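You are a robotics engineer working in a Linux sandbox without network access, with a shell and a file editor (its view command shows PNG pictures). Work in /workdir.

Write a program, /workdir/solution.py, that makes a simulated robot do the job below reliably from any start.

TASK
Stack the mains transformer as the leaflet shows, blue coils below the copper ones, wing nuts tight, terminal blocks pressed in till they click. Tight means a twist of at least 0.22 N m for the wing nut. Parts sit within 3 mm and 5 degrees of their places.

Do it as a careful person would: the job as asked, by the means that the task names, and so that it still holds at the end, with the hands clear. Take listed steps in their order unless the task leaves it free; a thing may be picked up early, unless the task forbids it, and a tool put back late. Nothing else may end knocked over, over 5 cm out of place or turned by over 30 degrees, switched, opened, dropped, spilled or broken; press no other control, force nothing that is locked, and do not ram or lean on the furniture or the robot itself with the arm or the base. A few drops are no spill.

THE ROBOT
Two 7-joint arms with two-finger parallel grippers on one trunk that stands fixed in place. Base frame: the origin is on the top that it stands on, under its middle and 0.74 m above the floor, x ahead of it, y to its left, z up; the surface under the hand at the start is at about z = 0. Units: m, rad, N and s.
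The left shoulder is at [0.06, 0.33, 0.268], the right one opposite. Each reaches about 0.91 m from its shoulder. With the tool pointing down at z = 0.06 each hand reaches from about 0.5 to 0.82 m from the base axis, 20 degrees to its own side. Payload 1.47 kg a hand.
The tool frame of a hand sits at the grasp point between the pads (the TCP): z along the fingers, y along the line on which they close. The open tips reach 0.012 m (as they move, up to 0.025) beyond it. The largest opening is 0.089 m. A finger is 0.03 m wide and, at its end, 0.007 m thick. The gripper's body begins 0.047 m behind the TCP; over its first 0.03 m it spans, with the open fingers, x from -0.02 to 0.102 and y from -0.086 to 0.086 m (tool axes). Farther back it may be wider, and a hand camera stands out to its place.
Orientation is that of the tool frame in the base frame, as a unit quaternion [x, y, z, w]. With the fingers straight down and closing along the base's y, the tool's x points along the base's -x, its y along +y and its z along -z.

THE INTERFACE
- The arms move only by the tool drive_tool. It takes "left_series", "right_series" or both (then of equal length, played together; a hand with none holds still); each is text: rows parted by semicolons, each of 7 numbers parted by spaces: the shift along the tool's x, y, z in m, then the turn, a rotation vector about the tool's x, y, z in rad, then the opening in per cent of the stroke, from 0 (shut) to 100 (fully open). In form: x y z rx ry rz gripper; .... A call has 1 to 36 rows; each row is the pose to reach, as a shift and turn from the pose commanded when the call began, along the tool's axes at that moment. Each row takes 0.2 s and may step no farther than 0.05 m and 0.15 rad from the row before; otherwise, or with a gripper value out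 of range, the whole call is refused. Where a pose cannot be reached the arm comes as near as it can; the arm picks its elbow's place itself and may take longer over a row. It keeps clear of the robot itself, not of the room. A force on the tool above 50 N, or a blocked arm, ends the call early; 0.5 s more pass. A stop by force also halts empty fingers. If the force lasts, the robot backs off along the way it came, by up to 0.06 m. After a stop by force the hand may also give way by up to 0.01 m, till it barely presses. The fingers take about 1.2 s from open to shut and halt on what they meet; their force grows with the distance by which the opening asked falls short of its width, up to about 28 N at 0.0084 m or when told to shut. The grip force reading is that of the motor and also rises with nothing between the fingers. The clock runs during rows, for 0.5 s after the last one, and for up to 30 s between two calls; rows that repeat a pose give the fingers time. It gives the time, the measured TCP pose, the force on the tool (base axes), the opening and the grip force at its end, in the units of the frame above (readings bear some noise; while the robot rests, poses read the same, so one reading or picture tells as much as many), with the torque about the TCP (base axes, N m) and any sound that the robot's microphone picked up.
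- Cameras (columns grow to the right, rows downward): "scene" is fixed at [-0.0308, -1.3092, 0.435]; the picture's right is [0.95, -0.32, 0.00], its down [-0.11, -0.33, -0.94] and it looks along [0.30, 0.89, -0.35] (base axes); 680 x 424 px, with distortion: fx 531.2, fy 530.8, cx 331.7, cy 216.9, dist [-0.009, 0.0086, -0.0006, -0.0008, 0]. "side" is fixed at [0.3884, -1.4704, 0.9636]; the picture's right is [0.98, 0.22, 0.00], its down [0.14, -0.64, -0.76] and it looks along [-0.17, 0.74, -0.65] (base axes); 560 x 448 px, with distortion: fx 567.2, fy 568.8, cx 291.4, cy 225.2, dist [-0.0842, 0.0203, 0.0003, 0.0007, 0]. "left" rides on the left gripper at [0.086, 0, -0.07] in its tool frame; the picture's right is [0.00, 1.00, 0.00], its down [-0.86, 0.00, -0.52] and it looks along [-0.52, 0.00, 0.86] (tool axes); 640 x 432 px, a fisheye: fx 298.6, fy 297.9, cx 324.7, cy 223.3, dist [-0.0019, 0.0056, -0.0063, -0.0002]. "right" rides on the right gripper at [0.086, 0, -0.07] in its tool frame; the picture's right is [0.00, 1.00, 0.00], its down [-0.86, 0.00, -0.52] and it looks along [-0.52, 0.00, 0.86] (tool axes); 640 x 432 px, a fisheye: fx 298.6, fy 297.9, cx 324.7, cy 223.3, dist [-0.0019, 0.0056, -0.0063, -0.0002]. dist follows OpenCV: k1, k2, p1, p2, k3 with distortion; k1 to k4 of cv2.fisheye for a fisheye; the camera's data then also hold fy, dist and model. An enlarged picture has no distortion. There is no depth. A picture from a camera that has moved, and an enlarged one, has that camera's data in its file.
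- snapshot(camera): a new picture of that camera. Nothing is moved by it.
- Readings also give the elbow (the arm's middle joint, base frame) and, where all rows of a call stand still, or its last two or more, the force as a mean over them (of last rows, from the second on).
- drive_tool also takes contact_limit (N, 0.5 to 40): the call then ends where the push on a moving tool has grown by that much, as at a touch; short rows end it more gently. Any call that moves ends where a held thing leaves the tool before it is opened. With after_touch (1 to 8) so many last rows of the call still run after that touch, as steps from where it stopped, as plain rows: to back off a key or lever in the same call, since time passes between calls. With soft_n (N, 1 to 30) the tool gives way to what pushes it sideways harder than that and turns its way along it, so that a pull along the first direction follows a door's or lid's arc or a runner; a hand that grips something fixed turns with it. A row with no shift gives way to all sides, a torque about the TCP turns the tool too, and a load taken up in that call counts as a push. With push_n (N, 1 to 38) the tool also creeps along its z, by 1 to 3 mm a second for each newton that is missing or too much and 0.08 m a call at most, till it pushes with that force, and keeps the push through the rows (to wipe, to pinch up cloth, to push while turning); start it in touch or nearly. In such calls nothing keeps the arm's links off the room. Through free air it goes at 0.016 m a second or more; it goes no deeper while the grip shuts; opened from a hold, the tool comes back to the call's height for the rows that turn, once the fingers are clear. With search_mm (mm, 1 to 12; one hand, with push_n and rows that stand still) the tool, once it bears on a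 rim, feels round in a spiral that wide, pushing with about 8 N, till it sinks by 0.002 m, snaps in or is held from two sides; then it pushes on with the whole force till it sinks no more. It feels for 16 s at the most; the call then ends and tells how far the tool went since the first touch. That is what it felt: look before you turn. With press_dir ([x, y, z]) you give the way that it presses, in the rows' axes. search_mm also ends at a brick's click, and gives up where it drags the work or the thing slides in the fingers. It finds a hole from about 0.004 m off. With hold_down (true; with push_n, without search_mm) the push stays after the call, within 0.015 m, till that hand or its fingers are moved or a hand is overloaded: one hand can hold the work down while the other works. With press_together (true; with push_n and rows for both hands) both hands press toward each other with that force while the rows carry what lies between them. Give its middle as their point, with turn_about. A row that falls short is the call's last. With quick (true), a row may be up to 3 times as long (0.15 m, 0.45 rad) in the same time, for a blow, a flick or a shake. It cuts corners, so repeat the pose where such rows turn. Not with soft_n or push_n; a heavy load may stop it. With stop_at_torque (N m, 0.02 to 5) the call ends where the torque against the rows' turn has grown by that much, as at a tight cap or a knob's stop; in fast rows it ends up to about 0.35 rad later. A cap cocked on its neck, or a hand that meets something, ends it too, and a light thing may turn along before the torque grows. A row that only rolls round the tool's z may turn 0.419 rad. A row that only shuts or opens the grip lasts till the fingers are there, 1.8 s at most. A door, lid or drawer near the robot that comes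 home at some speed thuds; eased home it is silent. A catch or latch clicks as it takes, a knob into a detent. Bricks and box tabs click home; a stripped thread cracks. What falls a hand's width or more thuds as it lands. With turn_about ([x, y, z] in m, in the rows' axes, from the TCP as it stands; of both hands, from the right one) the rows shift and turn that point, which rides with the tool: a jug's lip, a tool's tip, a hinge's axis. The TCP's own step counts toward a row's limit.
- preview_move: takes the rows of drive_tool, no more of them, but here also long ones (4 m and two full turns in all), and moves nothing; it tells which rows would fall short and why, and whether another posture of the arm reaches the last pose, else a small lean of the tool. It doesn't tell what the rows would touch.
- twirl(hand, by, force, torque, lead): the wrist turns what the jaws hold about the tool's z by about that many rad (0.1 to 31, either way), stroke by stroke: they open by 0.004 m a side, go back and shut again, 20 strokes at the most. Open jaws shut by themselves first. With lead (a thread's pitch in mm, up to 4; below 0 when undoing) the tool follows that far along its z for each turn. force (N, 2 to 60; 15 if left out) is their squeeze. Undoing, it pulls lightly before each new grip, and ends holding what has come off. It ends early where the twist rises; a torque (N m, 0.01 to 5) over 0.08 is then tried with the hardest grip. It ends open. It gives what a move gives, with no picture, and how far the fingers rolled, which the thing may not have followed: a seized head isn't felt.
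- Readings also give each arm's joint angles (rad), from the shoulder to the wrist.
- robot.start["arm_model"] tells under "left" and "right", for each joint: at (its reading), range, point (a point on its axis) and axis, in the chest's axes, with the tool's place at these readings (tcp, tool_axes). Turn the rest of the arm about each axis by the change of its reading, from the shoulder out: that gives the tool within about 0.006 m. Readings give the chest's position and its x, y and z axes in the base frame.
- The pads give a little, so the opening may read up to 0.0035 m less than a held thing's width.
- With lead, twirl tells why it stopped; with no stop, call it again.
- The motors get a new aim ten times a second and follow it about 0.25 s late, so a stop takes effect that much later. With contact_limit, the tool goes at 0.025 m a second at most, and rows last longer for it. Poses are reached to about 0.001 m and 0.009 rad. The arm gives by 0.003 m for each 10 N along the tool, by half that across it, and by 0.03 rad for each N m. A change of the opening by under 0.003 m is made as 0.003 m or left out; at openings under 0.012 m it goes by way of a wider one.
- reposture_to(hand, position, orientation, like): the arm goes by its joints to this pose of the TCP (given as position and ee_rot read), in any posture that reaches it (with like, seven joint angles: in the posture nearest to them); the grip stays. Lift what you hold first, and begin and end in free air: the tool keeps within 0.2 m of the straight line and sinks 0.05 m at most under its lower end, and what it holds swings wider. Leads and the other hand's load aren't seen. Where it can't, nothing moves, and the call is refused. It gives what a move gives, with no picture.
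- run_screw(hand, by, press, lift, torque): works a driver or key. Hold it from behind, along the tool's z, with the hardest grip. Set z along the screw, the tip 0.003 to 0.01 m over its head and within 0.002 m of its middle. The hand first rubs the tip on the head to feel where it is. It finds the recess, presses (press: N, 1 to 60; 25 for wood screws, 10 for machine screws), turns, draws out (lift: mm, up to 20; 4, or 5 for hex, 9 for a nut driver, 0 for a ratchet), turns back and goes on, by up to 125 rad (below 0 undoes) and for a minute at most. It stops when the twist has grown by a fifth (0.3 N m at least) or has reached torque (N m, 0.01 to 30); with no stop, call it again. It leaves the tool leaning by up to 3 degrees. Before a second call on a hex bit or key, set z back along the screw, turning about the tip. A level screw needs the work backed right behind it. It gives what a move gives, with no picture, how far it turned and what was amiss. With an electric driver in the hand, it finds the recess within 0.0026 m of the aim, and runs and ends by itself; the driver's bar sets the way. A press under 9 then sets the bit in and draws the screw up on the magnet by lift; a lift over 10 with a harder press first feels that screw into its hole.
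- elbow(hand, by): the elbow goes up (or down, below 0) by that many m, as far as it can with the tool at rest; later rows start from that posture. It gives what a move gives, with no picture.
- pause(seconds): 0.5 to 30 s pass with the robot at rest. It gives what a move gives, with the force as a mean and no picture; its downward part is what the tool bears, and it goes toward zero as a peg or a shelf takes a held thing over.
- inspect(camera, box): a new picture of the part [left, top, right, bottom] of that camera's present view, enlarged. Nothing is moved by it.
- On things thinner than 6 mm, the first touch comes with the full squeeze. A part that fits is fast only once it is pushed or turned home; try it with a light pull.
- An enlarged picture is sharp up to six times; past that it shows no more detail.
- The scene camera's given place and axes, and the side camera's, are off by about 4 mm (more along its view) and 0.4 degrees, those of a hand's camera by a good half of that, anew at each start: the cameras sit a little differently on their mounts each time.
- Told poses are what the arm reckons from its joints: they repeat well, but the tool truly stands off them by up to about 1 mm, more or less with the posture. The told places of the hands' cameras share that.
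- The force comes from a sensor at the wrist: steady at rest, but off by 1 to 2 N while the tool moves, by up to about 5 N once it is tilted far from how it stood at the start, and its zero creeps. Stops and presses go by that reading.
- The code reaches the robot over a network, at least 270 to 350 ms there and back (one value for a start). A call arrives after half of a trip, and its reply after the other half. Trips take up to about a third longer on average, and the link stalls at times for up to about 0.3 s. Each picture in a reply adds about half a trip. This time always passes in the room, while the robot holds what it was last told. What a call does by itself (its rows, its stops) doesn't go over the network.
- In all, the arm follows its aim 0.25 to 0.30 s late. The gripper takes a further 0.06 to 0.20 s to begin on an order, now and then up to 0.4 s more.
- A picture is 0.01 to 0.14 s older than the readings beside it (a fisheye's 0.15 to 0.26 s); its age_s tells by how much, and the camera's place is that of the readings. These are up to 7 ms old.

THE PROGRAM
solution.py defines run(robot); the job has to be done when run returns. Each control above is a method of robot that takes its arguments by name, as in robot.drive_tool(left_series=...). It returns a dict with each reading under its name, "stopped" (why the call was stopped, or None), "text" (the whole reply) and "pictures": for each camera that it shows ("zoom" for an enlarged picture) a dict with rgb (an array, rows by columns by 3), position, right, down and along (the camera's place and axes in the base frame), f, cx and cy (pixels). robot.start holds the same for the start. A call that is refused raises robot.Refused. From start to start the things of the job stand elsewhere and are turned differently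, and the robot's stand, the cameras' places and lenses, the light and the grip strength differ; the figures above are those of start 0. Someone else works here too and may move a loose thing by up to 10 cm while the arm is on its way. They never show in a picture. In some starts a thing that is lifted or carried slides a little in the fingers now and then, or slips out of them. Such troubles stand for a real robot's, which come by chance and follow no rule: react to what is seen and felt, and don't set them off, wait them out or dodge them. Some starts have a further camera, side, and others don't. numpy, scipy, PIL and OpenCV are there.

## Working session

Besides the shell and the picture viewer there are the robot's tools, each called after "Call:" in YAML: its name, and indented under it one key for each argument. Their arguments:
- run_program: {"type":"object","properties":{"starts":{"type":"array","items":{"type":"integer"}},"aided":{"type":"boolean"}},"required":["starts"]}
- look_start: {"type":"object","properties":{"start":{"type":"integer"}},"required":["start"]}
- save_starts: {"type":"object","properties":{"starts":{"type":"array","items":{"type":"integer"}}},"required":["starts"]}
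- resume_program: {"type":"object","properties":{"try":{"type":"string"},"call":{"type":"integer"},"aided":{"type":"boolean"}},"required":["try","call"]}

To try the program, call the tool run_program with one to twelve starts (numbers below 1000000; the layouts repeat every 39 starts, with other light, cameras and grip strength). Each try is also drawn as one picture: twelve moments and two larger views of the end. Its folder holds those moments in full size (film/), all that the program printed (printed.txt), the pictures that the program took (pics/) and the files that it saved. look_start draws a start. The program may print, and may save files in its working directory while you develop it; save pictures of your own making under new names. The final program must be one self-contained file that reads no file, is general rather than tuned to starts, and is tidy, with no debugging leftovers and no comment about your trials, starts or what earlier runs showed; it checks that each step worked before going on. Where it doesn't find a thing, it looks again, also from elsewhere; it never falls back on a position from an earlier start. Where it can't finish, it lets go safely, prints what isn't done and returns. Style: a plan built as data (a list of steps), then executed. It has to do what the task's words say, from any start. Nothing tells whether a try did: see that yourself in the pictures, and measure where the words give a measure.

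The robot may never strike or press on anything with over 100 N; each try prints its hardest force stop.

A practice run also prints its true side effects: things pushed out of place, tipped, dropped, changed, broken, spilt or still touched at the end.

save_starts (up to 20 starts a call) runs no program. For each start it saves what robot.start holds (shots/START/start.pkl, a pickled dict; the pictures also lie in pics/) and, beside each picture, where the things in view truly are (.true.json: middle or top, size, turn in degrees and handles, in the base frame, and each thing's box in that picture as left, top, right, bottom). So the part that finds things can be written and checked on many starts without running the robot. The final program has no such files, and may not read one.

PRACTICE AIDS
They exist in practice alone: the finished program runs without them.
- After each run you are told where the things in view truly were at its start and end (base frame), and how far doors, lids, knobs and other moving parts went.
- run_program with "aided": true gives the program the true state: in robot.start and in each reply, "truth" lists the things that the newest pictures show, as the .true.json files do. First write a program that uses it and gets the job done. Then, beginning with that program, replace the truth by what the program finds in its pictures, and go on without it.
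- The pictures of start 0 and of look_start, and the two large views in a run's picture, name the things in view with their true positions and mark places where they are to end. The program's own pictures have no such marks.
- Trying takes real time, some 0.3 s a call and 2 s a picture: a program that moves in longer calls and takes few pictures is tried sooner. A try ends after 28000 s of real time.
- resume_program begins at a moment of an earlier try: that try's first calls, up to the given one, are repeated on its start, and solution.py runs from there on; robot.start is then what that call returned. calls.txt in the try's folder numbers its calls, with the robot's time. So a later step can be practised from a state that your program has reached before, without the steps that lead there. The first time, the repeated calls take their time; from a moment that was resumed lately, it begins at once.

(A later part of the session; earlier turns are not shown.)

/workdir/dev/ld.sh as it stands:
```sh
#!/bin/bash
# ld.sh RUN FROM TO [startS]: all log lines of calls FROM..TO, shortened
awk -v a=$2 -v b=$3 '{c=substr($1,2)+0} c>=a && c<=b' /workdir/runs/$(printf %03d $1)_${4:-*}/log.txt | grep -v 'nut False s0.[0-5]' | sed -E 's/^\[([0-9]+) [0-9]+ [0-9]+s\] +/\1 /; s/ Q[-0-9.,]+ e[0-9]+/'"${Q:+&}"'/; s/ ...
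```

Call:
run_program:
  starts: [151,118,119,120,160,122,86,87,88,128,91,131]

```text
start 151: the program ran to its end; ended at 1847 s after 878 calls; force stops 0; side effects: none; picture: runs/052_start151/film.png
truly, at the start (base frame, m): transformer core middle [0.375, -0.369, 0.075], turned -11.0 degrees; iron yoke middle [0.477, -0.197, 0.012], turned 69.0 degrees; clamp bar middle [0.225, -0.35, 0.016], turned -90.0 degrees; fibre spacer middle [0.195, -0.062, 0.02], turned -126.0 degrees; primary coil middle [0.158, 0.04, 0.014], turned 60.0 degrees; fibre spacer middle [0.145, -0.129, 0.02], turned -126.0 degrees; secondary coil middle [0.306, -0.739, 0.014], turned 30.0 degrees; stud sleeve middle [0.368, -0.523, 0.057], turned -85.0 degrees; steel washer middle [0.239, -0.534, 0.02], turned -85.0 degrees; fibre spacer middle [0.263, -0.111, 0.02], turned -126.0 degrees; primary coil middle [0.529, -0.004, 0.014], turned -106.0 degrees; fibre spacer middle [0.213, -0.179, 0.02], turned -126.0 degrees; secondary coil middle [0.464, -0.57, 0.014], turned 156.0 degrees; stud sleeve middle [0.379, -0.642, 0.057], turned -85.0 degrees; steel washer middle [0.249, -0.654, 0.02], turned -85.0 degrees; wing nut middle [0.203, -0.787, 0.008], turned 166.0 degrees
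truly, at the end (base frame, m): transformer core middle [0.375, -0.369, 0.075], turned -11.0 degrees; iron yoke middle [0.375, -0.369, 0.115], turned -11.0 degrees; clamp bar middle [0.376, -0.369, 0.131], turned -11.0 degrees; fibre spacer middle [0.413, -0.376, 0.071], turned 169.0 degrees; primary coil middle [0.413, -0.376, 0.054], turned -11.0 degrees; fibre spacer middle [0.339, -0.361, 0.071], turned 169.0 degrees; secondary coil middle [0.412, -0.376, 0.088], turned 79.0 degrees; stud sleeve middle [0.295, -0.353, 0.081], turned -66.0 degrees; steel washer middle [0.296, -0.353, 0.137], turned -96.0 degrees; fibre spacer middle [0.412, -0.376, 0.037], turned 169.0 degrees; primary coil middle [0.338, -0.362, 0.054], turned 169.0 degrees; fibre spacer middle [0.339, -0.362, 0.037], turned 169.0 degrees; secondary coil middle [0.338, -0.361, 0.088], turned 169.0 degrees; stud sleeve middle [0.454, -0.384, 0.081], turned -50.0 degrees; steel washer middle [0.455, -0.384, 0.137], turned -95.0 degrees; wing nut middle [0.455, -0.384, 0.149], turned 162.0 degrees
the terminal lies a little differently; trying again
the terminal lies a little differently; trying again
the terminal lies a little differently; trying again

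start 118: the program ran to its end; ended at 1930 s after 906 calls; force stops 0; side effects: none; picture: runs/052_start118/film.png
truly, at the start (base frame, m): transformer core middle [0.382, -0.173, 0.075], turned -160.0 degrees; iron yoke middle [0.438, 0.224, 0.012], turned -134.0 degrees; clamp bar middle [0.215, -0.109, 0.016], turned -106.0 degrees; fibre spacer middle [0.371, 0.069, 0.02], turned -116.0 degrees; primary coil middle [0.208, 0.094, 0.014], turned 59.0 degrees; fibre spacer middle [0.333, -0.006, 0.02], turned -116.0 degrees; secondary coil middle [0.561, -0.399, 0.014], turned 38.0 degrees; stud sleeve middle [0.375, -0.37, 0.057], turned -92.0 degrees; steel washer middle [0.245, -0.365, 0.02], turned -92.0 degrees; fibre spacer middle [0.446, 0.032, 0.02], turned -116.0 degrees; primary coil middle [0.229, 0.246, 0.014], turned -28.0 degrees; fibre spacer middle [0.409, -0.043, 0.02], turned -116.0 degrees; secondary coil middle [0.148, -0.559, 0.014], turned 138.0 degrees; stud sleeve middle [0.37, -0.489, 0.057], turned -92.0 degrees; steel washer middle [0.241, -0.484, 0.02], turned -92.0 degrees; wing nut middle [0.162, -0.481, 0.008], turned -95.0 degrees
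truly, at the end (base frame, m): transformer core middle [0.382, -0.173, 0.075], turned -160.0 degrees; iron yoke middle [0.382, -0.173, 0.115], turned -160.0 degrees; clamp bar middle [0.382, -0.173, 0.131], turned 20.0 degrees; fibre spacer middle [0.346, -0.186, 0.071], turned 110.0 degrees; primary coil middle [0.417, -0.16, 0.054], turned 20.0 degrees; fibre spacer middle [0.345, -0.186, 0.037], turned 110.0 degrees; secondary coil middle [0.418, -0.161, 0.088], turned 110.0 degrees; stud sleeve middle [0.458, -0.146, 0.081], turned -72.0 degrees; steel washer middle [0.458, -0.145, 0.137], turned -37.0 degrees; fibre spacer middle [0.418, -0.16, 0.071], turned -160.0 degrees; primary coil middle [0.346, -0.186, 0.054], turned -70.0 degrees; fibre spacer middle [0.418, -0.16, 0.037], turned -160.0 degrees; secondary coil middle [0.346, -0.187, 0.088], turned -160.0 degrees; stud sleeve middle [0.305, -0.201, 0.081], turned -44.0 degrees; steel washer middle [0.305, -0.2, 0.137], turned -31.0 degrees; wing nut middle [0.305, -0.201, 0.149], turned -22.0 degrees
the fingers did not close on the blue coil; trying again
the blue coil is not where it was; looking for it
the terminal lies a little differently; trying again

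start 119: the program ran to its end; ended at 1940 s after 937 calls; force stops 0; side effects: none; picture: runs/052_start119/film.png
truly, at the start (base frame, m): transformer core middle [0.335, -0.024, 0.075], turned -91.0 degrees; iron yoke middle [0.183, 0.233, 0.012], turned 104.0 degrees; clamp bar middle [0.225, -0.063, 0.016], turned -109.0 degrees; fibre spacer middle [0.271, 0.226, 0.02], turned -91.0 degrees; primary coil middle [0.312, 0.361, 0.014], turned 99.0 degrees; fibre spacer middle [0.269, 0.142, 0.02], turned -91.0 degrees; secondary coil middle [0.57, -0.291, 0.014], turned -158.0 degrees; stud sleeve middle [0.39, -0.249, 0.057], turned -84.0 degrees; steel washer middle [0.261, -0.262, 0.02], turned -84.0 degrees; fibre spacer middle [0.355, 0.224, 0.02], turned -91.0 degrees; primary coil middle [0.45, 0.305, 0.014], turned 104.0 degrees; fibre spacer middle [0.353, 0.14, 0.02], turned -91.0 degrees; secondary coil middle [0.315, -0.472, 0.014], turned -47.0 degrees; stud sleeve middle [0.402, -0.369, 0.057], turned -84.0 degrees; steel washer middle [0.273, -0.382, 0.02], turned -84.0 degrees; wing nut middle [0.198, -0.213, 0.008], turned -20.0 degrees
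truly, at the end (base frame, m): transformer core middle [0.335, -0.024, 0.075], turned -91.0 degrees; iron yoke middle [0.335, -0.024, 0.115], turned -91.0 degrees; clamp bar middle [0.335, -0.025, 0.131], turned -91.0 degrees; fibre spacer middle [0.335, -0.063, 0.071], turned -91.0 degrees; primary coil middle [0.335, -0.063, 0.054], turned -1.0 degrees; fibre spacer middle [0.334, -0.063, 0.037], turned 89.0 degrees; secondary coil middle [0.336, 0.014, 0.088], turned -90.0 degrees; stud sleeve middle [0.336, 0.057, 0.081], turned -56.0 degrees; steel washer middle [0.336, 0.057, 0.137], turned -130.0 degrees; fibre spacer middle [0.335, 0.014, 0.071], turned -91.0 degrees; primary coil middle [0.335, 0.013, 0.054], turned 180.0 degrees; fibre spacer middle [0.336, 0.014, 0.037], turned -90.0 degrees; secondary coil middle [0.335, -0.062, 0.088], turned 89.0 degrees; stud sleeve middle [0.334, -0.106, 0.081], turned -40.0 degrees; steel washer middle [0.334, -0.106, 0.137], turned -23.0 degrees; wing nut middle [0.336, 0.057, 0.149], turned -74.0 degrees
the terminal lies a little differently; trying again
the terminal lies a little differently; trying again
the terminal slipped from the fingers; looking for it
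the terminal lies a little differently; trying again

start 120: the program ran to its end; ended at 1965 s after 949 calls; force stops 0; side effects: none; picture: runs/052_start120/film.png
truly, at the start (base frame, m): transformer core middle [0.333, -0.433, 0.075], turned 98.0 degrees; iron yoke middle [0.439, -0.544, 0.012], turned 86.0 degrees; clamp bar middle [0.208, -0.429, 0.016], turned -92.0 degrees; fibre spacer middle [0.204, -0.153, 0.02], turned -113.0 degrees; primary coil middle [0.305, -0.058, 0.014], turned 101.0 degrees; fibre spacer middle [0.17, -0.23, 0.02], turned -113.0 degrees; secondary coil middle [0.033, -0.74, 0.014], turned -154.0 degrees; stud sleeve middle [0.387, -0.651, 0.057], turned -86.0 degrees; steel washer middle [0.257, -0.66, 0.02], turned -86.0 degrees; fibre spacer middle [0.281, -0.187, 0.02], turned -113.0 degrees; primary coil middle [0.187, -0.041, 0.014], turned 84.0 degrees; fibre spacer middle [0.248, -0.264, 0.02], turned -113.0 degrees; secondary coil middle [0.087, -0.652, 0.014], turned -143.0 degrees; stud sleeve middle [0.395, -0.771, 0.057], turned -86.0 degrees; steel washer middle [0.265, -0.779, 0.02], turned -86.0 degrees; wing nut middle [0.241, -0.902, 0.008], turned 30.0 degrees
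truly, at the end (base frame, m): transformer core middle [0.333, -0.433, 0.075], turned 98.0 degrees; iron yoke middle [0.333, -0.434, 0.115], turned 98.0 degrees; clamp bar middle [0.333, -0.433, 0.131], turned -82.0 degrees; fibre spacer middle [0.338, -0.472, 0.071], turned -172.0 degrees; primary coil middle [0.328, -0.396, 0.054], turned -172.0 degrees; fibre spacer middle [0.328, -0.396, 0.071], turned 98.0 degrees; secondary coil middle [0.338, -0.471, 0.088], turned 8.0 degrees; stud sleeve middle [0.321, -0.353, 0.081], turned -48.0 degrees; steel washer middle [0.322, -0.354, 0.137], turned -92.0 degrees; fibre spacer middle [0.338, -0.472, 0.037], turned -172.0 degrees; primary coil middle [0.338, -0.471, 0.054], turned -82.0 degrees; fibre spacer middle [0.328, -0.395, 0.037], turned 8.0 degrees; secondary coil middle [0.328, -0.396, 0.088], turned -172.0 degrees; stud sleeve middle [0.343, -0.514, 0.081], turned -62.0 degrees; steel washer middle [0.344, -0.514, 0.137], turned -124.0 degrees; wing nut middle [0.344, -0.514, 0.149], turned -154.0 degrees
the fingers met something beside the blue coil; trying again
the blue coil is not where it was; looking for it
the terminal lies a little differently; trying again

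start 160: the program ran to its end; ended at 2786 s after 1226 calls; force stops 0; side effects: none; picture: runs/052_start160/film.png
truly, at the start (base frame, m): transformer core middle [0.328, -0.074, 0.075], turned -80.0 degrees; iron yoke middle [0.419, -0.131, 0.012], turned 85.0 degrees; clamp bar middle [0.195, -0.048, 0.016], turned -94.0 degrees; fibre spacer middle [0.332, 0.166, 0.02], turned -88.0 degrees; primary coil middle [0.117, 0.164, 0.014], turned 4.0 degrees; fibre spacer middle [0.336, 0.082, 0.02], turned -88.0 degrees; secondary coil middle [0.112, -0.415, 0.014], turned -77.0 degrees; stud sleeve middle [0.403, -0.269, 0.057], turned -91.0 degrees; steel washer middle [0.274, -0.266, 0.02], turned -91.0 degrees; fibre spacer middle [0.416, 0.17, 0.02], turned -88.0 degrees; primary coil middle [0.482, 0.296, 0.014], turned -38.0 degrees; fibre spacer middle [0.42, 0.086, 0.02], turned -88.0 degrees; secondary coil middle [0.079, -0.228, 0.014], turned -83.0 degrees; stud sleeve middle [0.401, -0.389, 0.057], turned -91.0 degrees; steel washer middle [0.271, -0.386, 0.02], turned -91.0 degrees; wing nut middle [0.142, -0.177, 0.008], turned -85.0 degrees
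truly, at the end (base frame, m): transformer core middle [0.328, -0.074, 0.075], turned -80.0 degrees; iron yoke middle [0.328, -0.073, 0.115], turned 100.0 degrees; clamp bar middle [0.328, -0.075, 0.131], turned -80.0 degrees; fibre spacer middle [0.321, -0.037, 0.071], turned -80.0 degrees; primary coil middle [0.321, -0.037, 0.054], turned 10.0 degrees; fibre spacer middle [0.321, -0.037, 0.037], turned -80.0 degrees; secondary coil middle [0.335, -0.112, 0.088], turned 10.0 degrees; stud sleeve middle [0.313, 0.005, 0.081], turned -54.0 degrees; steel washer middle [0.314, 0.005, 0.137], turned -118.0 degrees; fibre spacer middle [0.334, -0.112, 0.071], turned -80.0 degrees; primary coil middle [0.334, -0.112, 0.054], turned -170.0 degrees; fibre spacer middle [0.335, -0.112, 0.037], turned -79.0 degrees; secondary coil middle [0.321, -0.036, 0.088], turned -170.0 degrees; stud sleeve middle [0.342, -0.154, 0.081], turned -33.0 degrees; steel washer middle [0.342, -0.154, 0.137], turned -29.0 degrees; wing nut middle [0.313, 0.005, 0.149], turned 88.0 degrees
the right arm finds no way there; trying again
the right arm finds no way there; trying again
the right arm finds no way there; trying again
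the right arm met something on its way; trying again
the right arm finds no way there; trying again
the left arm finds no way there; trying again
the left arm finds no way there; trying again
the left arm finds no way there; trying again
the left arm finds no way there; trying again
the fingers did not close on the nut; trying again
the nut lies a little differently; trying again
the terminal lies a little differently; trying again
the terminal lies a little differently; trying again

start 122: the program ran to its end; ended at 2326 s after 1059 calls; force stops 0; side effects: none; picture: runs/052_start122/film.png
truly, at the start (base frame, m): transformer core middle [0.329, -0.191, 0.075], turned -91.0 degrees; iron yoke middle [0.451, -0.209, 0.012], turned -156.0 degrees; clamp bar middle [0.234, -0.149, 0.016], turned -90.0 degrees; fibre spacer middle [0.244, 0.115, 0.02], turned -108.0 degrees; primary coil middle [0.277, 0.284, 0.014], turned -114.0 degrees; fibre spacer middle [0.218, 0.035, 0.02], turned -108.0 degrees; secondary coil middle [0.348, -0.555, 0.014], turned 16.0 degrees; stud sleeve middle [0.364, -0.345, 0.057], turned -86.0 degrees; steel washer middle [0.234, -0.353, 0.02], turned -86.0 degrees; fibre spacer middle [0.324, 0.09, 0.02], turned -108.0 degrees; primary coil middle [0.419, 0.209, 0.014], turned -52.0 degrees; fibre spacer middle [0.298, 0.01, 0.02], turned -108.0 degrees; secondary coil middle [0.257, -0.56, 0.014], turned 65.0 degrees; stud sleeve middle [0.371, -0.465, 0.057], turned -86.0 degrees; steel washer middle [0.242, -0.473, 0.02], turned -86.0 degrees; wing nut middle [0.214, -0.271, 0.008], turned 12.0 degrees
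truly, at the end (base frame, m): transformer core middle [0.329, -0.191, 0.075], turned -91.0 degrees; iron yoke middle [0.33, -0.191, 0.115], turned -91.0 degrees; clamp bar middle [0.329, -0.191, 0.131], turned -91.0 degrees; fibre spacer middle [0.329, -0.229, 0.071], turned 90.0 degrees; primary coil middle [0.329, -0.228, 0.054], turned 89.0 degrees; fibre spacer middle [0.329, -0.229, 0.037], turned 179.0 degrees; secondary coil middle [0.33, -0.153, 0.088], turned 0.0 degrees; stud sleeve middle [0.331, -0.11, 0.081], turned -42.0 degrees; steel washer middle [0.331, -0.11, 0.137], turned 7.0 degrees; fibre spacer middle [0.33, -0.153, 0.071], turned -91.0 degrees; primary coil middle [0.33, -0.153, 0.054], turned 0.0 degrees; fibre spacer middle [0.33, -0.152, 0.037], turned -91.0 degrees; secondary coil middle [0.329, -0.229, 0.088], turned 179.0 degrees; stud sleeve middle [0.328, -0.272, 0.081], turned -44.0 degrees; steel washer middle [0.329, -0.272, 0.137], turned -23.0 degrees; wing nut middle [0.33, -0.11, 0.149], turned -98.0 degrees
the washer does not fit onto the core; trying again
the washer does not fit onto the core; trying again
the terminal lies a little differently; trying again
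the terminal lies a little differently; trying again
the terminal is not seen where it was put; looking for it
the terminal lies a little differently; trying again

start 86: the program ran to its end; ended at 1895 s after 862 calls; force stops 0; side effects: none; picture: runs/052_start86/film.png
truly, at the start (base frame, m): transformer core middle [0.405, 0.098, 0.075], turned 66.0 degrees; iron yoke middle [0.095, 0.174, 0.012], turned -112.0 degrees; clamp bar middle [0.24, 0.113, 0.016], turned -126.0 degrees; fibre spacer middle [0.196, 0.367, 0.02], turned -97.0 degrees; primary coil middle [0.26, 0.451, 0.014], turned 86.0 degrees; fibre spacer middle [0.186, 0.284, 0.02], turned -97.0 degrees; secondary coil middle [0.461, -0.13, 0.014], turned 97.0 degrees; stud sleeve middle [0.378, -0.068, 0.057], turned -94.0 degrees; steel washer middle [0.248, -0.06, 0.02], turned -94.0 degrees; fibre spacer middle [0.28, 0.357, 0.02], turned -97.0 degrees; primary coil middle [0.39, 0.347, 0.014], turned -131.0 degrees; fibre spacer middle [0.269, 0.273, 0.02], turned -97.0 degrees; secondary coil middle [0.259, -0.294, 0.014], turned -64.0 degrees; stud sleeve middle [0.37, -0.188, 0.057], turned -94.0 degrees; steel washer middle [0.241, -0.179, 0.02], turned -94.0 degrees; wing nut middle [0.243, -0.365, 0.008], turned 105.0 degrees
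truly, at the end (base frame, m): transformer core middle [0.405, 0.098, 0.075], turned 66.0 degrees; iron yoke middle [0.405, 0.098, 0.115], turned 66.0 degrees; clamp bar middle [0.405, 0.098, 0.131], turned -114.0 degrees; fibre spacer middle [0.39, 0.063, 0.071], turned -114.0 degrees; primary coil middle [0.39, 0.063, 0.054], turned 66.0 degrees; fibre spacer middle [0.39, 0.063, 0.037], turned 156.0 degrees; secondary coil middle [0.42, 0.133, 0.088], turned 66.0 degrees; stud sleeve middle [0.438, 0.173, 0.081], turned -73.0 degrees; steel washer middle [0.437, 0.173, 0.137], turned -42.0 degrees; fibre spacer middle [0.42, 0.133, 0.071], turned -114.0 degrees; primary coil middle [0.42, 0.133, 0.054], turned -24.0 degrees; fibre spacer middle [0.421, 0.134, 0.037], turned -114.0 degrees; secondary coil middle [0.39, 0.063, 0.088], turned 66.0 degrees; stud sleeve middle [0.372, 0.024, 0.081], turned -70.0 degrees; steel washer middle [0.373, 0.025, 0.137], turned -132.0 degrees; wing nut middle [0.372, 0.024, 0.149], turned -6.0 degrees
the right arm finds no way there; trying again
the terminal lies a little differently; trying again
the terminal lies a little differently; trying again

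start 87: the program ran to its end; ended at 1776 s after 860 calls; force stops 0; side effects: none; picture: runs/052_start87/film.png
truly, at the start (base frame, m): transformer core middle [0.374, -0.289, 0.075], turned -134.0 degrees; iron yoke middle [0.398, 0.145, 0.012], turned 135.0 degrees; clamp bar middle [0.213, -0.306, 0.016], turned -88.0 degrees; fibre spacer middle [0.373, 0.029, 0.02], turned -98.0 degrees; primary coil middle [0.258, 0.152, 0.014], turned -14.0 degrees; fibre spacer middle [0.362, -0.054, 0.02], turned -98.0 degrees; secondary coil middle [0.118, -0.483, 0.014], turned -135.0 degrees; stud sleeve middle [0.452, -0.492, 0.057], turned -111.0 degrees; steel washer middle [0.33, -0.447, 0.02], turned -111.0 degrees; fibre spacer middle [0.456, 0.018, 0.02], turned -98.0 degrees; primary coil middle [0.14, -0.069, 0.014], turned -121.0 degrees; fibre spacer middle [0.445, -0.065, 0.02], turned -98.0 degrees; secondary coil middle [0.397, -0.698, 0.014], turned 136.0 degrees; stud sleeve middle [0.41, -0.605, 0.057], turned -111.0 degrees; steel washer middle [0.288, -0.559, 0.02], turned -111.0 degrees; wing nut middle [0.168, -0.137, 0.008], turned -157.0 degrees
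truly, at the end (base frame, m): transformer core middle [0.374, -0.289, 0.075], turned -134.0 degrees; iron yoke middle [0.374, -0.289, 0.115], turned 46.0 degrees; clamp bar middle [0.374, -0.289, 0.131], turned -134.0 degrees; fibre spacer middle [0.348, -0.316, 0.071], turned -134.0 degrees; primary coil middle [0.348, -0.317, 0.054], turned 136.0 degrees; fibre spacer middle [0.348, -0.316, 0.037], turned 46.0 degrees; secondary coil middle [0.401, -0.262, 0.088], turned -134.0 degrees; stud sleeve middle [0.43, -0.231, 0.081], turned -79.0 degrees; steel washer middle [0.431, -0.231, 0.137], turned -63.0 degrees; fibre spacer middle [0.401, -0.261, 0.071], turned -134.0 degrees; primary coil middle [0.401, -0.261, 0.054], turned -44.0 degrees; fibre spacer middle [0.4, -0.261, 0.037], turned -44.0 degrees; secondary coil middle [0.348, -0.316, 0.088], turned -134.0 degrees; stud sleeve middle [0.318, -0.347, 0.081], turned -64.0 degrees; steel washer middle [0.318, -0.347, 0.137], turned -94.0 degrees; wing nut middle [0.43, -0.23, 0.149], turned -49.0 degrees
the left arm finds no way there; trying again
the left arm finds no way there; trying again
the terminal lies a little differently; trying again

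start 88: the program ran to its end; ended at 2314 s after 1050 calls; force stops 0; side effects: none; picture: runs/052_start88/film.png
truly, at the start (base frame, m): transformer core middle [0.36, -0.135, 0.075], turned 80.0 degrees; iron yoke middle [0.451, 0.183, 0.012], turned 159.0 degrees; clamp bar middle [0.231, -0.164, 0.016], turned -80.0 degrees; fibre spacer middle [0.256, 0.109, 0.02], turned -88.0 degrees; primary coil middle [0.121, 0.042, 0.014], turned 148.0 degrees; fibre spacer middle [0.26, 0.025, 0.02], turned -88.0 degrees; secondary coil middle [0.104, -0.501, 0.014], turned 156.0 degrees; stud sleeve middle [0.385, -0.34, 0.057], turned -90.0 degrees; steel washer middle [0.255, -0.34, 0.02], turned -90.0 degrees; fibre spacer middle [0.34, 0.113, 0.02], turned -88.0 degrees; primary coil middle [0.336, 0.294, 0.014], turned -61.0 degrees; fibre spacer middle [0.344, 0.029, 0.02], turned -88.0 degrees; secondary coil middle [0.219, -0.566, 0.014], turned -66.0 degrees; stud sleeve middle [0.385, -0.46, 0.057], turned -90.0 degrees; steel washer middle [0.255, -0.46, 0.02], turned -90.0 degrees; wing nut middle [0.471, -0.392, 0.008], turned 161.0 degrees
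truly, at the end (base frame, m): transformer core middle [0.36, -0.135, 0.075], turned 80.0 degrees; iron yoke middle [0.361, -0.135, 0.115], turned 79.0 degrees; clamp bar middle [0.36, -0.135, 0.131], turned -100.0 degrees; fibre spacer middle [0.354, -0.173, 0.071], turned -100.0 degrees; primary coil middle [0.367, -0.098, 0.054], turned 80.0 degrees; fibre spacer middle [0.354, -0.172, 0.037], turned -100.0 degrees; secondary coil middle [0.368, -0.097, 0.088], turned 80.0 degrees; stud sleeve middle [0.375, -0.056, 0.081], turned -56.0 degrees; steel washer middle [0.375, -0.056, 0.137], turned -145.0 degrees; fibre spacer middle [0.367, -0.098, 0.071], turned -100.0 degrees; primary coil middle [0.354, -0.172, 0.054], turned 170.0 degrees; fibre spacer middle [0.367, -0.098, 0.037], turned -100.0 degrees; secondary coil middle [0.354, -0.173, 0.088], turned 80.0 degrees; stud sleeve middle [0.346, -0.215, 0.081], turned -52.0 degrees; steel washer middle [0.346, -0.214, 0.137], turned -51.0 degrees; wing nut middle [0.346, -0.215, 0.149], turned -116.0 degrees
the fingers did not close on the blue coil; trying again
the blue coil is not where it was; looking for it
the blue coil slipped from the fingers; looking for it
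the blue coil stops short of its seat; trying again
the copper coil slipped from the fingers; looking for it
the terminal lies a little differently; trying again
the terminal lies a little differently; trying again
the terminal lies a little differently; trying again

start 128: the program ran to its end; ended at 2042 s after 932 calls; force stops 0; side effects: none; picture: runs/052_start128/film.png
truly, at the start (base frame, m): transformer core middle [0.319, -0.038, 0.075], turned -83.0 degrees; iron yoke middle [0.426, 0.208, 0.012], turned 79.0 degrees; clamp bar middle [0.209, -0.016, 0.016], turned -83.0 degrees; fibre spacer middle [0.227, 0.219, 0.02], turned -91.0 degrees; primary coil middle [0.35, 0.365, 0.014], turned 39.0 degrees; fibre spacer middle [0.226, 0.135, 0.02], turned -91.0 degrees; secondary coil middle [0.082, -0.193, 0.014], turned 127.0 degrees; stud sleeve middle [0.386, -0.203, 0.057], turned -83.0 degrees; steel washer middle [0.257, -0.22, 0.02], turned -83.0 degrees; fibre spacer middle [0.311, 0.218, 0.02], turned -91.0 degrees; primary coil middle [0.427, -0.018, 0.014], turned 65.0 degrees; fibre spacer middle [0.31, 0.134, 0.02], turned -91.0 degrees; secondary coil middle [0.459, -0.438, 0.014], turned 23.0 degrees; stud sleeve middle [0.401, -0.322, 0.057], turned -83.0 degrees; steel washer middle [0.272, -0.339, 0.02], turned -83.0 degrees; wing nut middle [0.248, -0.451, 0.008], turned -91.0 degrees
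truly, at the end (base frame, m): transformer core middle [0.319, -0.038, 0.075], turned -83.0 degrees; iron yoke middle [0.319, -0.037, 0.115], turned 97.0 degrees; clamp bar middle [0.319, -0.038, 0.131], turned -83.0 degrees; fibre spacer middle [0.324, -0.076, 0.071], turned -83.0 degrees; primary coil middle [0.324, -0.076, 0.054], turned -83.0 degrees; fibre spacer middle [0.325, -0.076, 0.037], turned 97.0 degrees; secondary coil middle [0.315, 0.0, 0.088], turned 7.0 degrees; stud sleeve middle [0.309, 0.043, 0.081], turned -76.0 degrees; steel washer middle [0.309, 0.042, 0.137], turned -134.0 degrees; fibre spacer middle [0.315, 0.0, 0.071], turned -83.0 degrees; primary coil middle [0.315, 0.0, 0.054], turned 97.0 degrees; fibre spacer middle [0.314, 0.0, 0.037], turned -83.0 degrees; secondary coil middle [0.324, -0.075, 0.088], turned 97.0 degrees; stud sleeve middle [0.329, -0.118, 0.081], turned -46.0 degrees; steel washer middle [0.329, -0.118, 0.137], turned -134.0 degrees; wing nut middle [0.309, 0.043, 0.149], turned -62.0 degrees
the left arm finds no way there; trying again
the left arm finds no way there; trying again
the terminal is not seen where it was put; looking for it

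start 91: the program ran to its end; ended at 2469 s after 1121 calls; force stops 0; side effects: none; picture: runs/052_start91/film.png
truly, at the start (base frame, m): transformer core middle [0.37, -0.083, 0.075], turned 7.0 degrees; iron yoke middle [0.451, 0.031, 0.012], turned 33.0 degrees; clamp bar middle [0.224, -0.066, 0.016], turned -94.0 degrees; fibre spacer middle [0.268, 0.207, 0.02], turned -98.0 degrees; primary coil middle [0.142, 0.203, 0.014], turned -127.0 degrees; fibre spacer middle [0.256, 0.123, 0.02], turned -98.0 degrees; secondary coil middle [0.148, -0.418, 0.014], turned 134.0 degrees; stud sleeve middle [0.442, -0.277, 0.057], turned -93.0 degrees; steel washer middle [0.312, -0.269, 0.02], turned -93.0 degrees; fibre spacer middle [0.351, 0.195, 0.02], turned -98.0 degrees; primary coil middle [0.442, 0.223, 0.014], turned 34.0 degrees; fibre spacer middle [0.339, 0.111, 0.02], turned -98.0 degrees; secondary coil middle [0.142, -0.219, 0.014], turned 146.0 degrees; stud sleeve middle [0.435, -0.396, 0.057], turned -93.0 degrees; steel washer middle [0.305, -0.389, 0.02], turned -93.0 degrees; wing nut middle [0.152, 0.014, 0.008], turned -21.0 degrees
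truly, at the end (base frame, m): transformer core middle [0.37, -0.083, 0.075], turned 7.0 degrees; iron yoke middle [0.37, -0.083, 0.115], turned 7.0 degrees; clamp bar middle [0.37, -0.082, 0.131], turned -174.0 degrees; fibre spacer middle [0.332, -0.087, 0.071], turned -173.0 degrees; primary coil middle [0.333, -0.087, 0.054], turned 7.0 degrees; fibre spacer middle [0.333, -0.087, 0.037], turned 7.0 degrees; secondary coil middle [0.332, -0.087, 0.088], turned -173.0 degrees; stud sleeve middle [0.45, -0.073, 0.081], turned -75.0 degrees; steel washer middle [0.451, -0.074, 0.137], turned -115.0 degrees; fibre spacer middle [0.408, -0.078, 0.071], turned -173.0 degrees; primary coil middle [0.409, -0.078, 0.054], turned 7.0 degrees; fibre spacer middle [0.408, -0.078, 0.037], turned -173.0 degrees; secondary coil middle [0.408, -0.079, 0.088], turned 7.0 degrees; stud sleeve middle [0.29, -0.093, 0.081], turned -25.0 degrees; steel washer middle [0.29, -0.092, 0.137], turned -22.0 degrees; wing nut middle [0.29, -0.092, 0.149], turned 179.0 degrees
the left arm finds no way there; trying again
the left arm finds no way there; trying again
the left arm finds no way there; trying again
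the left arm finds no way there; trying again
the nut lies a little differently; trying again
the terminal lies a little differently; trying again
the terminal lies a little differently; trying again
the terminal slipped from the fingers; looking for it
the right arm finds no way there; trying again
the terminal lies a little differently; trying again
the terminal lies a little differently; trying again

start 131: the program ran to its end; ended at 1905 s after 930 calls; force stops 0; side effects: none; picture: runs/052_start131/film.png
truly, at the start (base frame, m): transformer core middle [0.33, -0.188, 0.075], turned -88.0 degrees; iron yoke middle [0.114, 0.034, 0.012], turned -126.0 degrees; clamp bar middle [0.218, -0.124, 0.016], turned -86.0 degrees; fibre spacer middle [0.268, 0.115, 0.02], turned -77.0 degrees; primary coil middle [0.592, 0.071, 0.014], turned -49.0 degrees; fibre spacer middle [0.288, 0.033, 0.02], turned -77.0 degrees; secondary coil middle [0.532, -0.497, 0.014], turned -140.0 degrees; stud sleeve middle [0.389, -0.339, 0.057], turned -89.0 degrees; steel washer middle [0.259, -0.341, 0.02], turned -89.0 degrees; fibre spacer middle [0.35, 0.134, 0.02], turned -77.0 degrees; primary coil middle [0.262, 0.216, 0.014], turned 10.0 degrees; fibre spacer middle [0.369, 0.053, 0.02], turned -77.0 degrees; secondary coil middle [0.15, -0.555, 0.014], turned -101.0 degrees; stud sleeve middle [0.391, -0.459, 0.057], turned -89.0 degrees; steel washer middle [0.261, -0.461, 0.02], turned -89.0 degrees; wing nut middle [0.409, -0.053, 0.008], turned 69.0 degrees
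truly, at the end (base frame, m): transformer core middle [0.33, -0.188, 0.075], turned -88.0 degrees; iron yoke middle [0.33, -0.188, 0.115], turned -89.0 degrees; clamp bar middle [0.329, -0.189, 0.131], turned -88.0 degrees; fibre spacer middle [0.329, -0.151, 0.071], turned -88.0 degrees; primary coil middle [0.329, -0.15, 0.054], turned -88.0 degrees; fibre spacer middle [0.329, -0.15, 0.037], turned 2.0 degrees; secondary coil middle [0.329, -0.151, 0.088], turned -178.0 degrees; stud sleeve middle [0.327, -0.108, 0.081], turned -42.0 degrees; steel washer middle [0.328, -0.107, 0.137], turned -148.0 degrees; fibre spacer middle [0.332, -0.227, 0.071], turned -88.0 degrees; primary coil middle [0.332, -0.226, 0.054], turned -178.0 degrees; fibre spacer middle [0.332, -0.226, 0.037], turned -88.0 degrees; secondary coil middle [0.331, -0.227, 0.088], turned 2.0 degrees; stud sleeve middle [0.333, -0.27, 0.081], turned -54.0 degrees; steel washer middle [0.332, -0.27, 0.137], turned -52.0 degrees; wing nut middle [0.327, -0.108, 0.149], turned -12.0 degrees
the terminal lies a little differently; trying again
the left arm finds no way there; trying again
the left arm finds no way there; trying again
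the terminal lies a little differently; trying again
```

```bash
cd /workdir; cat dev/ends.py; python3 dev/ends.py 52 || python3 dev/ends.py 052; grep -n "washer" runs/052_start122/log.txt | cut -c1-170 | head -24
```

```text
# ends.py RUN : last frame (cropped round the green terminals' stack) and last zoom of each start
import sys,glob,cv2,numpy as np,re,json
from PIL import Image,ImageDraw
ds=sorted(glob.glob(f'/workdir/runs/{int(sys.argv[1]):03d}_start*'),key=lambda d:int(d.split('start')[1]))
tiles=[]
for d in ds:
    z=max(glob.glob(d+'/pics/*_zoom.png'),key=lambda f:int(f.split('/')[-1].split('_')[0]))
    fs=sorted(glob.glob(d+'/film/*'));a=np.array(Image.open(fs[-1]).convert('RGB')).astype(int);b=np.array(Image.open(fs[0]).convert('RGB')).astype(int)
    def blue(x): return (x[...,2]>1.7*x[...,0]+10)&(x[...,2]>1.35*x[...,1])
    m=cv2.blur((blue(a)&(abs(a-b).sum(2)>40)).astype(np.float32),(31,13));y,x=np.unravel_index(m.argmax(),m.shape)
    c=Image.fromarray(a.astype(np.uint8)).crop((x-62,y-80,x+62,y+44)).resize((250,250),Image.LANCZOS)
    t=Image.new('RGB',(500,250));t.paste(c,(0,0));t.paste(Image.open(z).convert('RGB').resize((250,250),Image.LANCZOS),(250,0))
    ImageDraw.Draw(t).text((3,3),d.split('_')[-1],fill='yellow');tiles.append(t)
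M=Image.new('RGB',(1500,250*((len(tiles)+2)//3)))
for k,t in enumerate(tiles): M.paste(t,(500*(k%3),250*(k//3)))
M.save('/workdir/pics/ends.png')
33:[50 120 289s] FIND washer ['(242.2 -472.2 19.5 y-0.0 t0.0) 1.06', '(235.1 -352.8 19.5 y-0.0 t0.0) 1.00']
313:[375 803 776s] LEG washer (235.1 -352.8 19.5 y-0.0 t0.0) left w24 (231.8 -354.8 43.5 h-150 l15) -> (332.3 -114.0 160.1 h-61 l15) last 2.6s
321:[388 835 790s]   measure#64 washer True s1.08 (233.6 -353.1 19.5 y-0.0 t0.0) moved [-1.52 -0.3  -0.  ] 0.0deg
329:[397 856 801s]   LOAD#65 washer held s0.96 [0.46 0.1  0.48] [-0.01  0.01 -0.  ]
338:[406 872 823s]   measure#67 washer True s0.89 (329.9 -109.1 136.0 y89.9 t0.1) moved [0.03 0.67 0.  ] 0.1deg
339:[406 872 824s] LEG washer (242.2 -472.2 19.5 y-0.0 t0.0) right w24 (238.8 -470.3 43.5 h-30 l-15) -> (325.3 -272.7 160.0 h15 l-15) last 0.7s
346:[418 897 836s]   measure#69 washer True s1.02 (245.5 -472.5 19.5 y0.0 t0.0) moved [ 3.24 -0.27 -0.  ] 0.0deg
353:[426 914 844s]   LOAD#70 washer SLID s0.85 [0.87 0.   2.56] [ 0.01 -0.62 -0.  ]
356:[429 917 849s]   LOAD#72 washer held s0.89 [ 0.09 -0.14  0.03] [ 0.   -0.38 -0.  ]
390:[467 985 954s]   LOAD#75 washer held s0.88 [0.07 0.03 0.01] [ 0.01 -0.52 -0.  ]
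422:[499 1049 1042s]   LOAD#77 washer held s1.02 [ 0.1  -0.05  0.03] [ 0.   -0.58 -0.  ]
429:[506 1060 1048s]   measure#78 washer True s1.02 (441.9 -247.5 1.5 y90.0 t0.0) moved [ 1.91  2.73 -0.01] 0.0deg
430:[506 1060 1049s] LEG washer (441.9 -247.5 1.5 y90.0 t0.0) right w24 (441.9 -247.5 26.0 h15 l0) -> (329.2 -272.1 160.9 h-1 l-0) last 0.7s
435:[515 1075 1056s]   measure#80 washer True s1.03 (441.6 -247.6 1.5 y90.0 t0.0) moved [-0.28 -0.09 -0.  ] 0.0deg
442:[523 1091 1064s]   LOAD#81 washer held s0.77 [ 0.36 -0.38  0.34] [ 0.01  0.2  -0.  ]
451:[532 1108 1088s]   measure#83 washer True s0.87 (328.6 -271.8 135.9 y74.5 t0.2) moved [-0.12  0.2  -0.  ] 0.2deg
```

View /workdir/pics/ends.png

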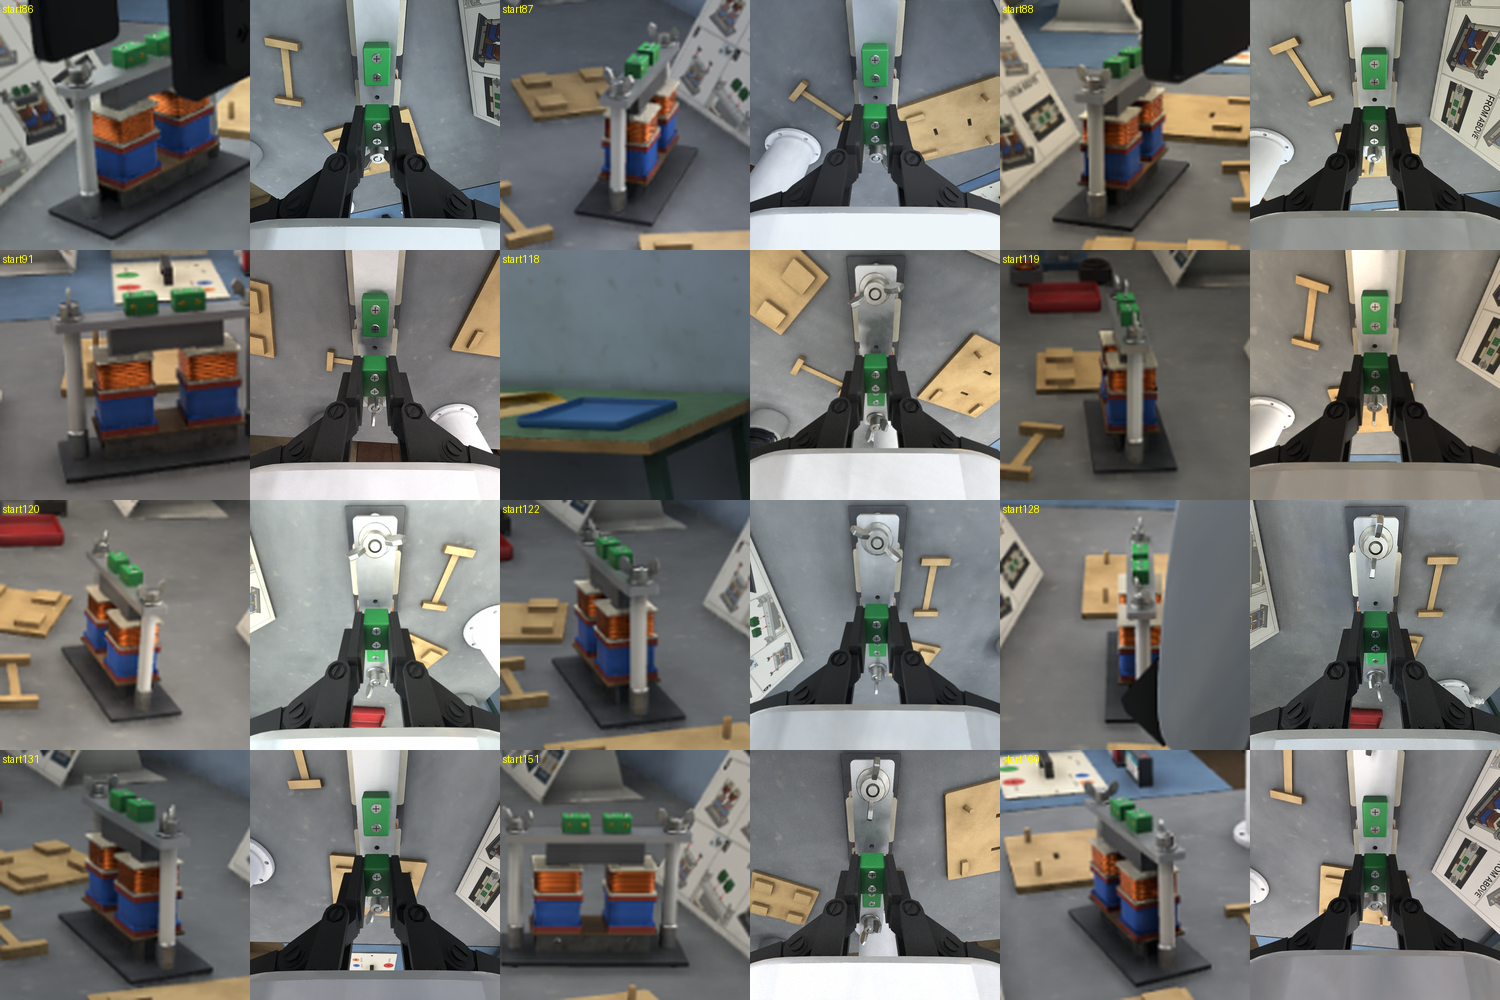

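```bash
cd /workdir; cat dev/vm.py | head -30; python3 dev/vm.py 052_start122 69 70 64
```

```text
from off import *
def loadm(run,n):
    d=pickle.load(open(glob.glob(f'/workdir/runs/{int(run):03d}_*/v/{int(n):03d}.pkl')[0] if str(run).isdigit() else f'/workdir/runs/{run}/v/{int(n):03d}.pkl','rb'))
    pics=[];oth=[Thing(*o) for o in d['others']]
    for p in d['pics']:
        h=FH();h.pose=p['tool'];h.opening=p['opening'];h.mount_error=p['mount'];h.in_hand=p.get('in_hand');h.load=oth[d['load'][0]] if d.get('load') else None
        pics.append(Picture(dict(p,rgb=cv2.imdecode(p['jpg'],1)),h))
    return d,pics,oth
if __name__=='__main__':
    ims=[]
    for n in sys.argv[2:]:
        d,pics,oth=loadm(sys.argv[1],n)
        ims+=[draw(p,[Thing(d['kind'],d['after'])],oth) for p in pics]
    mont(ims,'/workdir/pics/m1.png',min(3,len(ims)),.8 if len(ims)>2 else 1)
```

View /workdir/pics/m1.png

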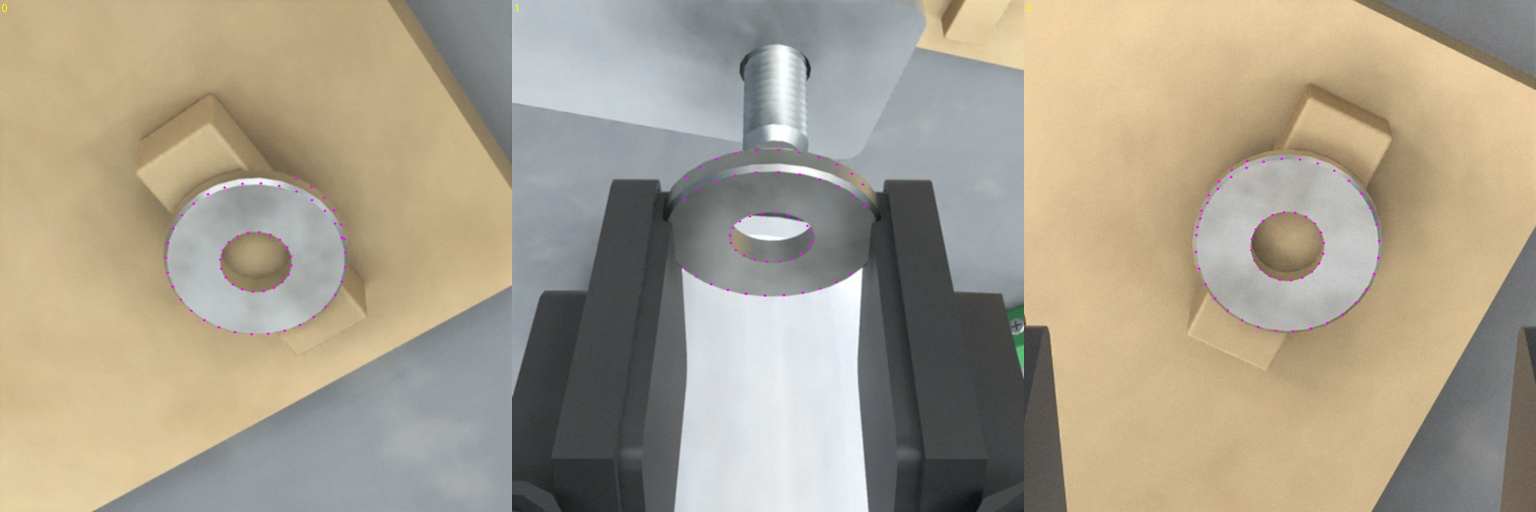

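```bash
cd /workdir; W=170 bash dev/ld.sh 52 406 430 start122; W=170 bash dev/ld.sh 52 388 397 start122;  grep -n -i "calib\|mount" runs/052_start122/log.txt runs/048_start30/log.txt | cut -c1-200
```

```text
406 measure#67 washer True s0.89 (329.9 -109.1 136.0 y89.9 t0.1) moved [0.03 0.67 0.  ] 0.1deg
406 LEG washer (242.2 -472.2 19.5 y-0.0 t0.0) right w24 (238.8 -470.3 43.5 h-30 l-15) -> (325.3 -272.7 160.0 h15 l-15) last 0.7s
408 . l 36  (356.8 570.2 330.1 h38 l3) op 48.4 g0 F [0.1, 0.1, -0.4] Tz 0.01  
409 . l 10  (183.3 646.8 359.8 h69 l0) op 48.4 g0 F [0.1, -0.1, -0.3] Tz 0.0  
411 . r 18  (307.5 -323.5 210.3 h15 l-15) op 54.5 g0 F [-0.3, 0.1, 0.4] Tz 0.05  
414 . r 7  (285.0 -237.1 210.0 h15 l-15) op 54.5 g0 F [-0.4, 0.0, 0.5] Tz 0.04  
415 measure#68 core True s0.77 (330.1 -191.3 -0.4 y89.5 t0.3) moved [ 0.42 -0.6  -0.42] 0.4deg
417 . r 14  (238.4 -470.8 114.2 h-30 l-15) op 35.6 g0 F [-0.1, 0.5, 0.5] Tz 0.05  
418 measure#69 washer True s1.02 (245.5 -472.5 19.5 y0.0 t0.0) moved [ 3.24 -0.27 -0.  ] 0.0deg
419 . r 2  (242.2 -470.4 88.3 h-30 l-15) op 35.6 g0 F [-0.3, 0.1, 0.5] Tz 0.03  
420 . r 15 {'cl': 3} (241.8 -470.4 47.6 h-30 l-15) op 35.6 g0 F [-0.4, 0.1, 0.5] Tz 0.04  
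421 . r 18 {'cl': 2} (242.1 -470.3 39.7 h-30 l-15) op 35.6 g0 F [-0.4, 0.3, 0.3] Tz 0.04  
422 . r 2  (242.2 -470.5 40.8 h-30 l-15) op 22.0 g27 F [-1.4, 0.4, 4.6] Tz 0.2  
423 . r 2  (241.5 -470.8 79.4 h-30 l-15) op 22.0 g27 F [-0.2, 0.3, 0.4] Tz 0.04  
425 . r 13  (324.9 -272.7 184.4 h14 l-15) op 22.0 g27 F [-0.3, 0.3, 0.4] Tz 0.05  
426 LOAD#70 washer SLID s0.85 [0.87 0.   2.56] [ 0.01 -0.62 -0.  ]
427 measure#71 core True s0.79 (330.2 -191.3 -0.3 y89.3 t0.1) moved [ 0.08 -0.08 -0.27] 0.2deg
428 . r 2  (324.9 -273.0 187.4 h14 l-14) op 22.0 g26 F [-0.2, 0.2, -0.1] Tz 0.04  
429 LOAD#72 washer held s0.89 [ 0.09 -0.14  0.03] [ 0.   -0.38 -0.  ]
430 measure#73 core True s0.79 (330.3 -191.3 -0.2 y89.3 t0.2) moved [ 0.1   0.03 -0.2 ] 0.2deg
388 measure#64 washer True s1.08 (233.6 -353.1 19.5 y-0.0 t0.0) moved [-1.52 -0.3  -0.  ] 0.0deg
389 . l 2  (230.4 -355.2 88.1 h-150 l15) op 36.0 g0 F [-0.3, 0.2, -0.1] Tz 0.0  
390 . l 15 {'cl': 3} (230.2 -354.1 47.2 h-150 l15) op 36.0 g0 F [-0.3, 0.3, -0.2] Tz 0.02  
391 . l 17 {'cl': 2} (230.4 -355.3 39.6 h-150 l15) op 36.0 g0 F [-0.5, 0.1, 0.0] Tz 0.01  
392 . l 2  (230.0 -355.3 40.5 h-150 l15) op 22.0 g26 F [-1.9, -0.4, 2.0] Tz -0.1  
393 . l 2  (230.9 -354.8 80.2 h-150 l15) op 22.0 g26 F [-0.6, 0.2, -0.2] Tz 0.02  
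394 . elbow l  {'hand': 'left', 'by': 0.2} (230.6 -355.0 79.7 h-149 l15) op 22.0 g26 F [-0.3, 0.2, -0.5] Tz 0.01  {'left hand out of reach, approached as far as the arm c
396 . l 22  (331.3 -113.2 184.3 h-60 l15) op 22.0 g26 F [0.2, -0.5, 0.1] Tz 0.01  
397 LOAD#65 washer held s0.96 [0.46 0.1  0.48] [-0.01  0.01 -0.  ]
runs/052_start122/log.txt:18:[35 87 139s] CALIBRATED right True [ 2.3   0.5  -2.66 -2.04  0.28 -2.53]
runs/052_start122/log.txt:25:[50 120 159s] CALIBRATED left True [ 1.51 -0.41 -0.35  1.82 -1.94  0.22]
runs/052_start122/log.txt:574:[650 1348 1327s]    . drive l 8 {'stop_at_torque': 0.12} (329.2 -109.7 178.0 h-74 l1) op 3.6 g25 F [0.5, -0.2, -0.1] Tz -0.13 Q0.6,0.2,0.4,2.0,-0.1,1.0,-0.2 e55 stopped i
runs/052_start122/log.txt:682:[761 1584 1557s]    . drive r 8 {'stop_at_torque': 0.12} (328.5 -272.1 177.3 h-9 l-0) op 3.6 g26 F [-1.5, 0.1, 0.3] Tz -0.05 Q-0.1,-0.7,0.3,2.7,0.2,1.1,0.2 e53 stopped in
runs/048_start30/log.txt:18:[35 88 149s] CALIBRATED right True [-0.02 -0.39  0.18  0.75 -4.76  4.12]
runs/048_start30/log.txt:25:[50 121 166s] CALIBRATED left True [ 0.79  0.24  1.17 -1.28 -2.51  2.98]
runs/048_start30/log.txt:565:[655 1395 1466s]    . drive r 8 {'stop_at_torque': 0.12} (310.6 -74.5 176.8 h20 l-1) op 3.5 g26 F [-1.7, -0.5, 0.5] Tz -0.13 Q-1.1,0.7,2.1,2.5,-0.7,1.2,1.0 e51 stopped in 
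runs/048_start30/log.txt:698:[782 1632 1744s]    . drive r 8 {'stop_at_torque': 0.12} (323.3 -236.2 176.4 h82 l-0) op 3.5 g26 F [-0.3, 1.0, -0.5] Tz -0.08 Q-1.8,1.0,2.2,2.7,-0.8,1.3,-0.4 e45 stopped i
```

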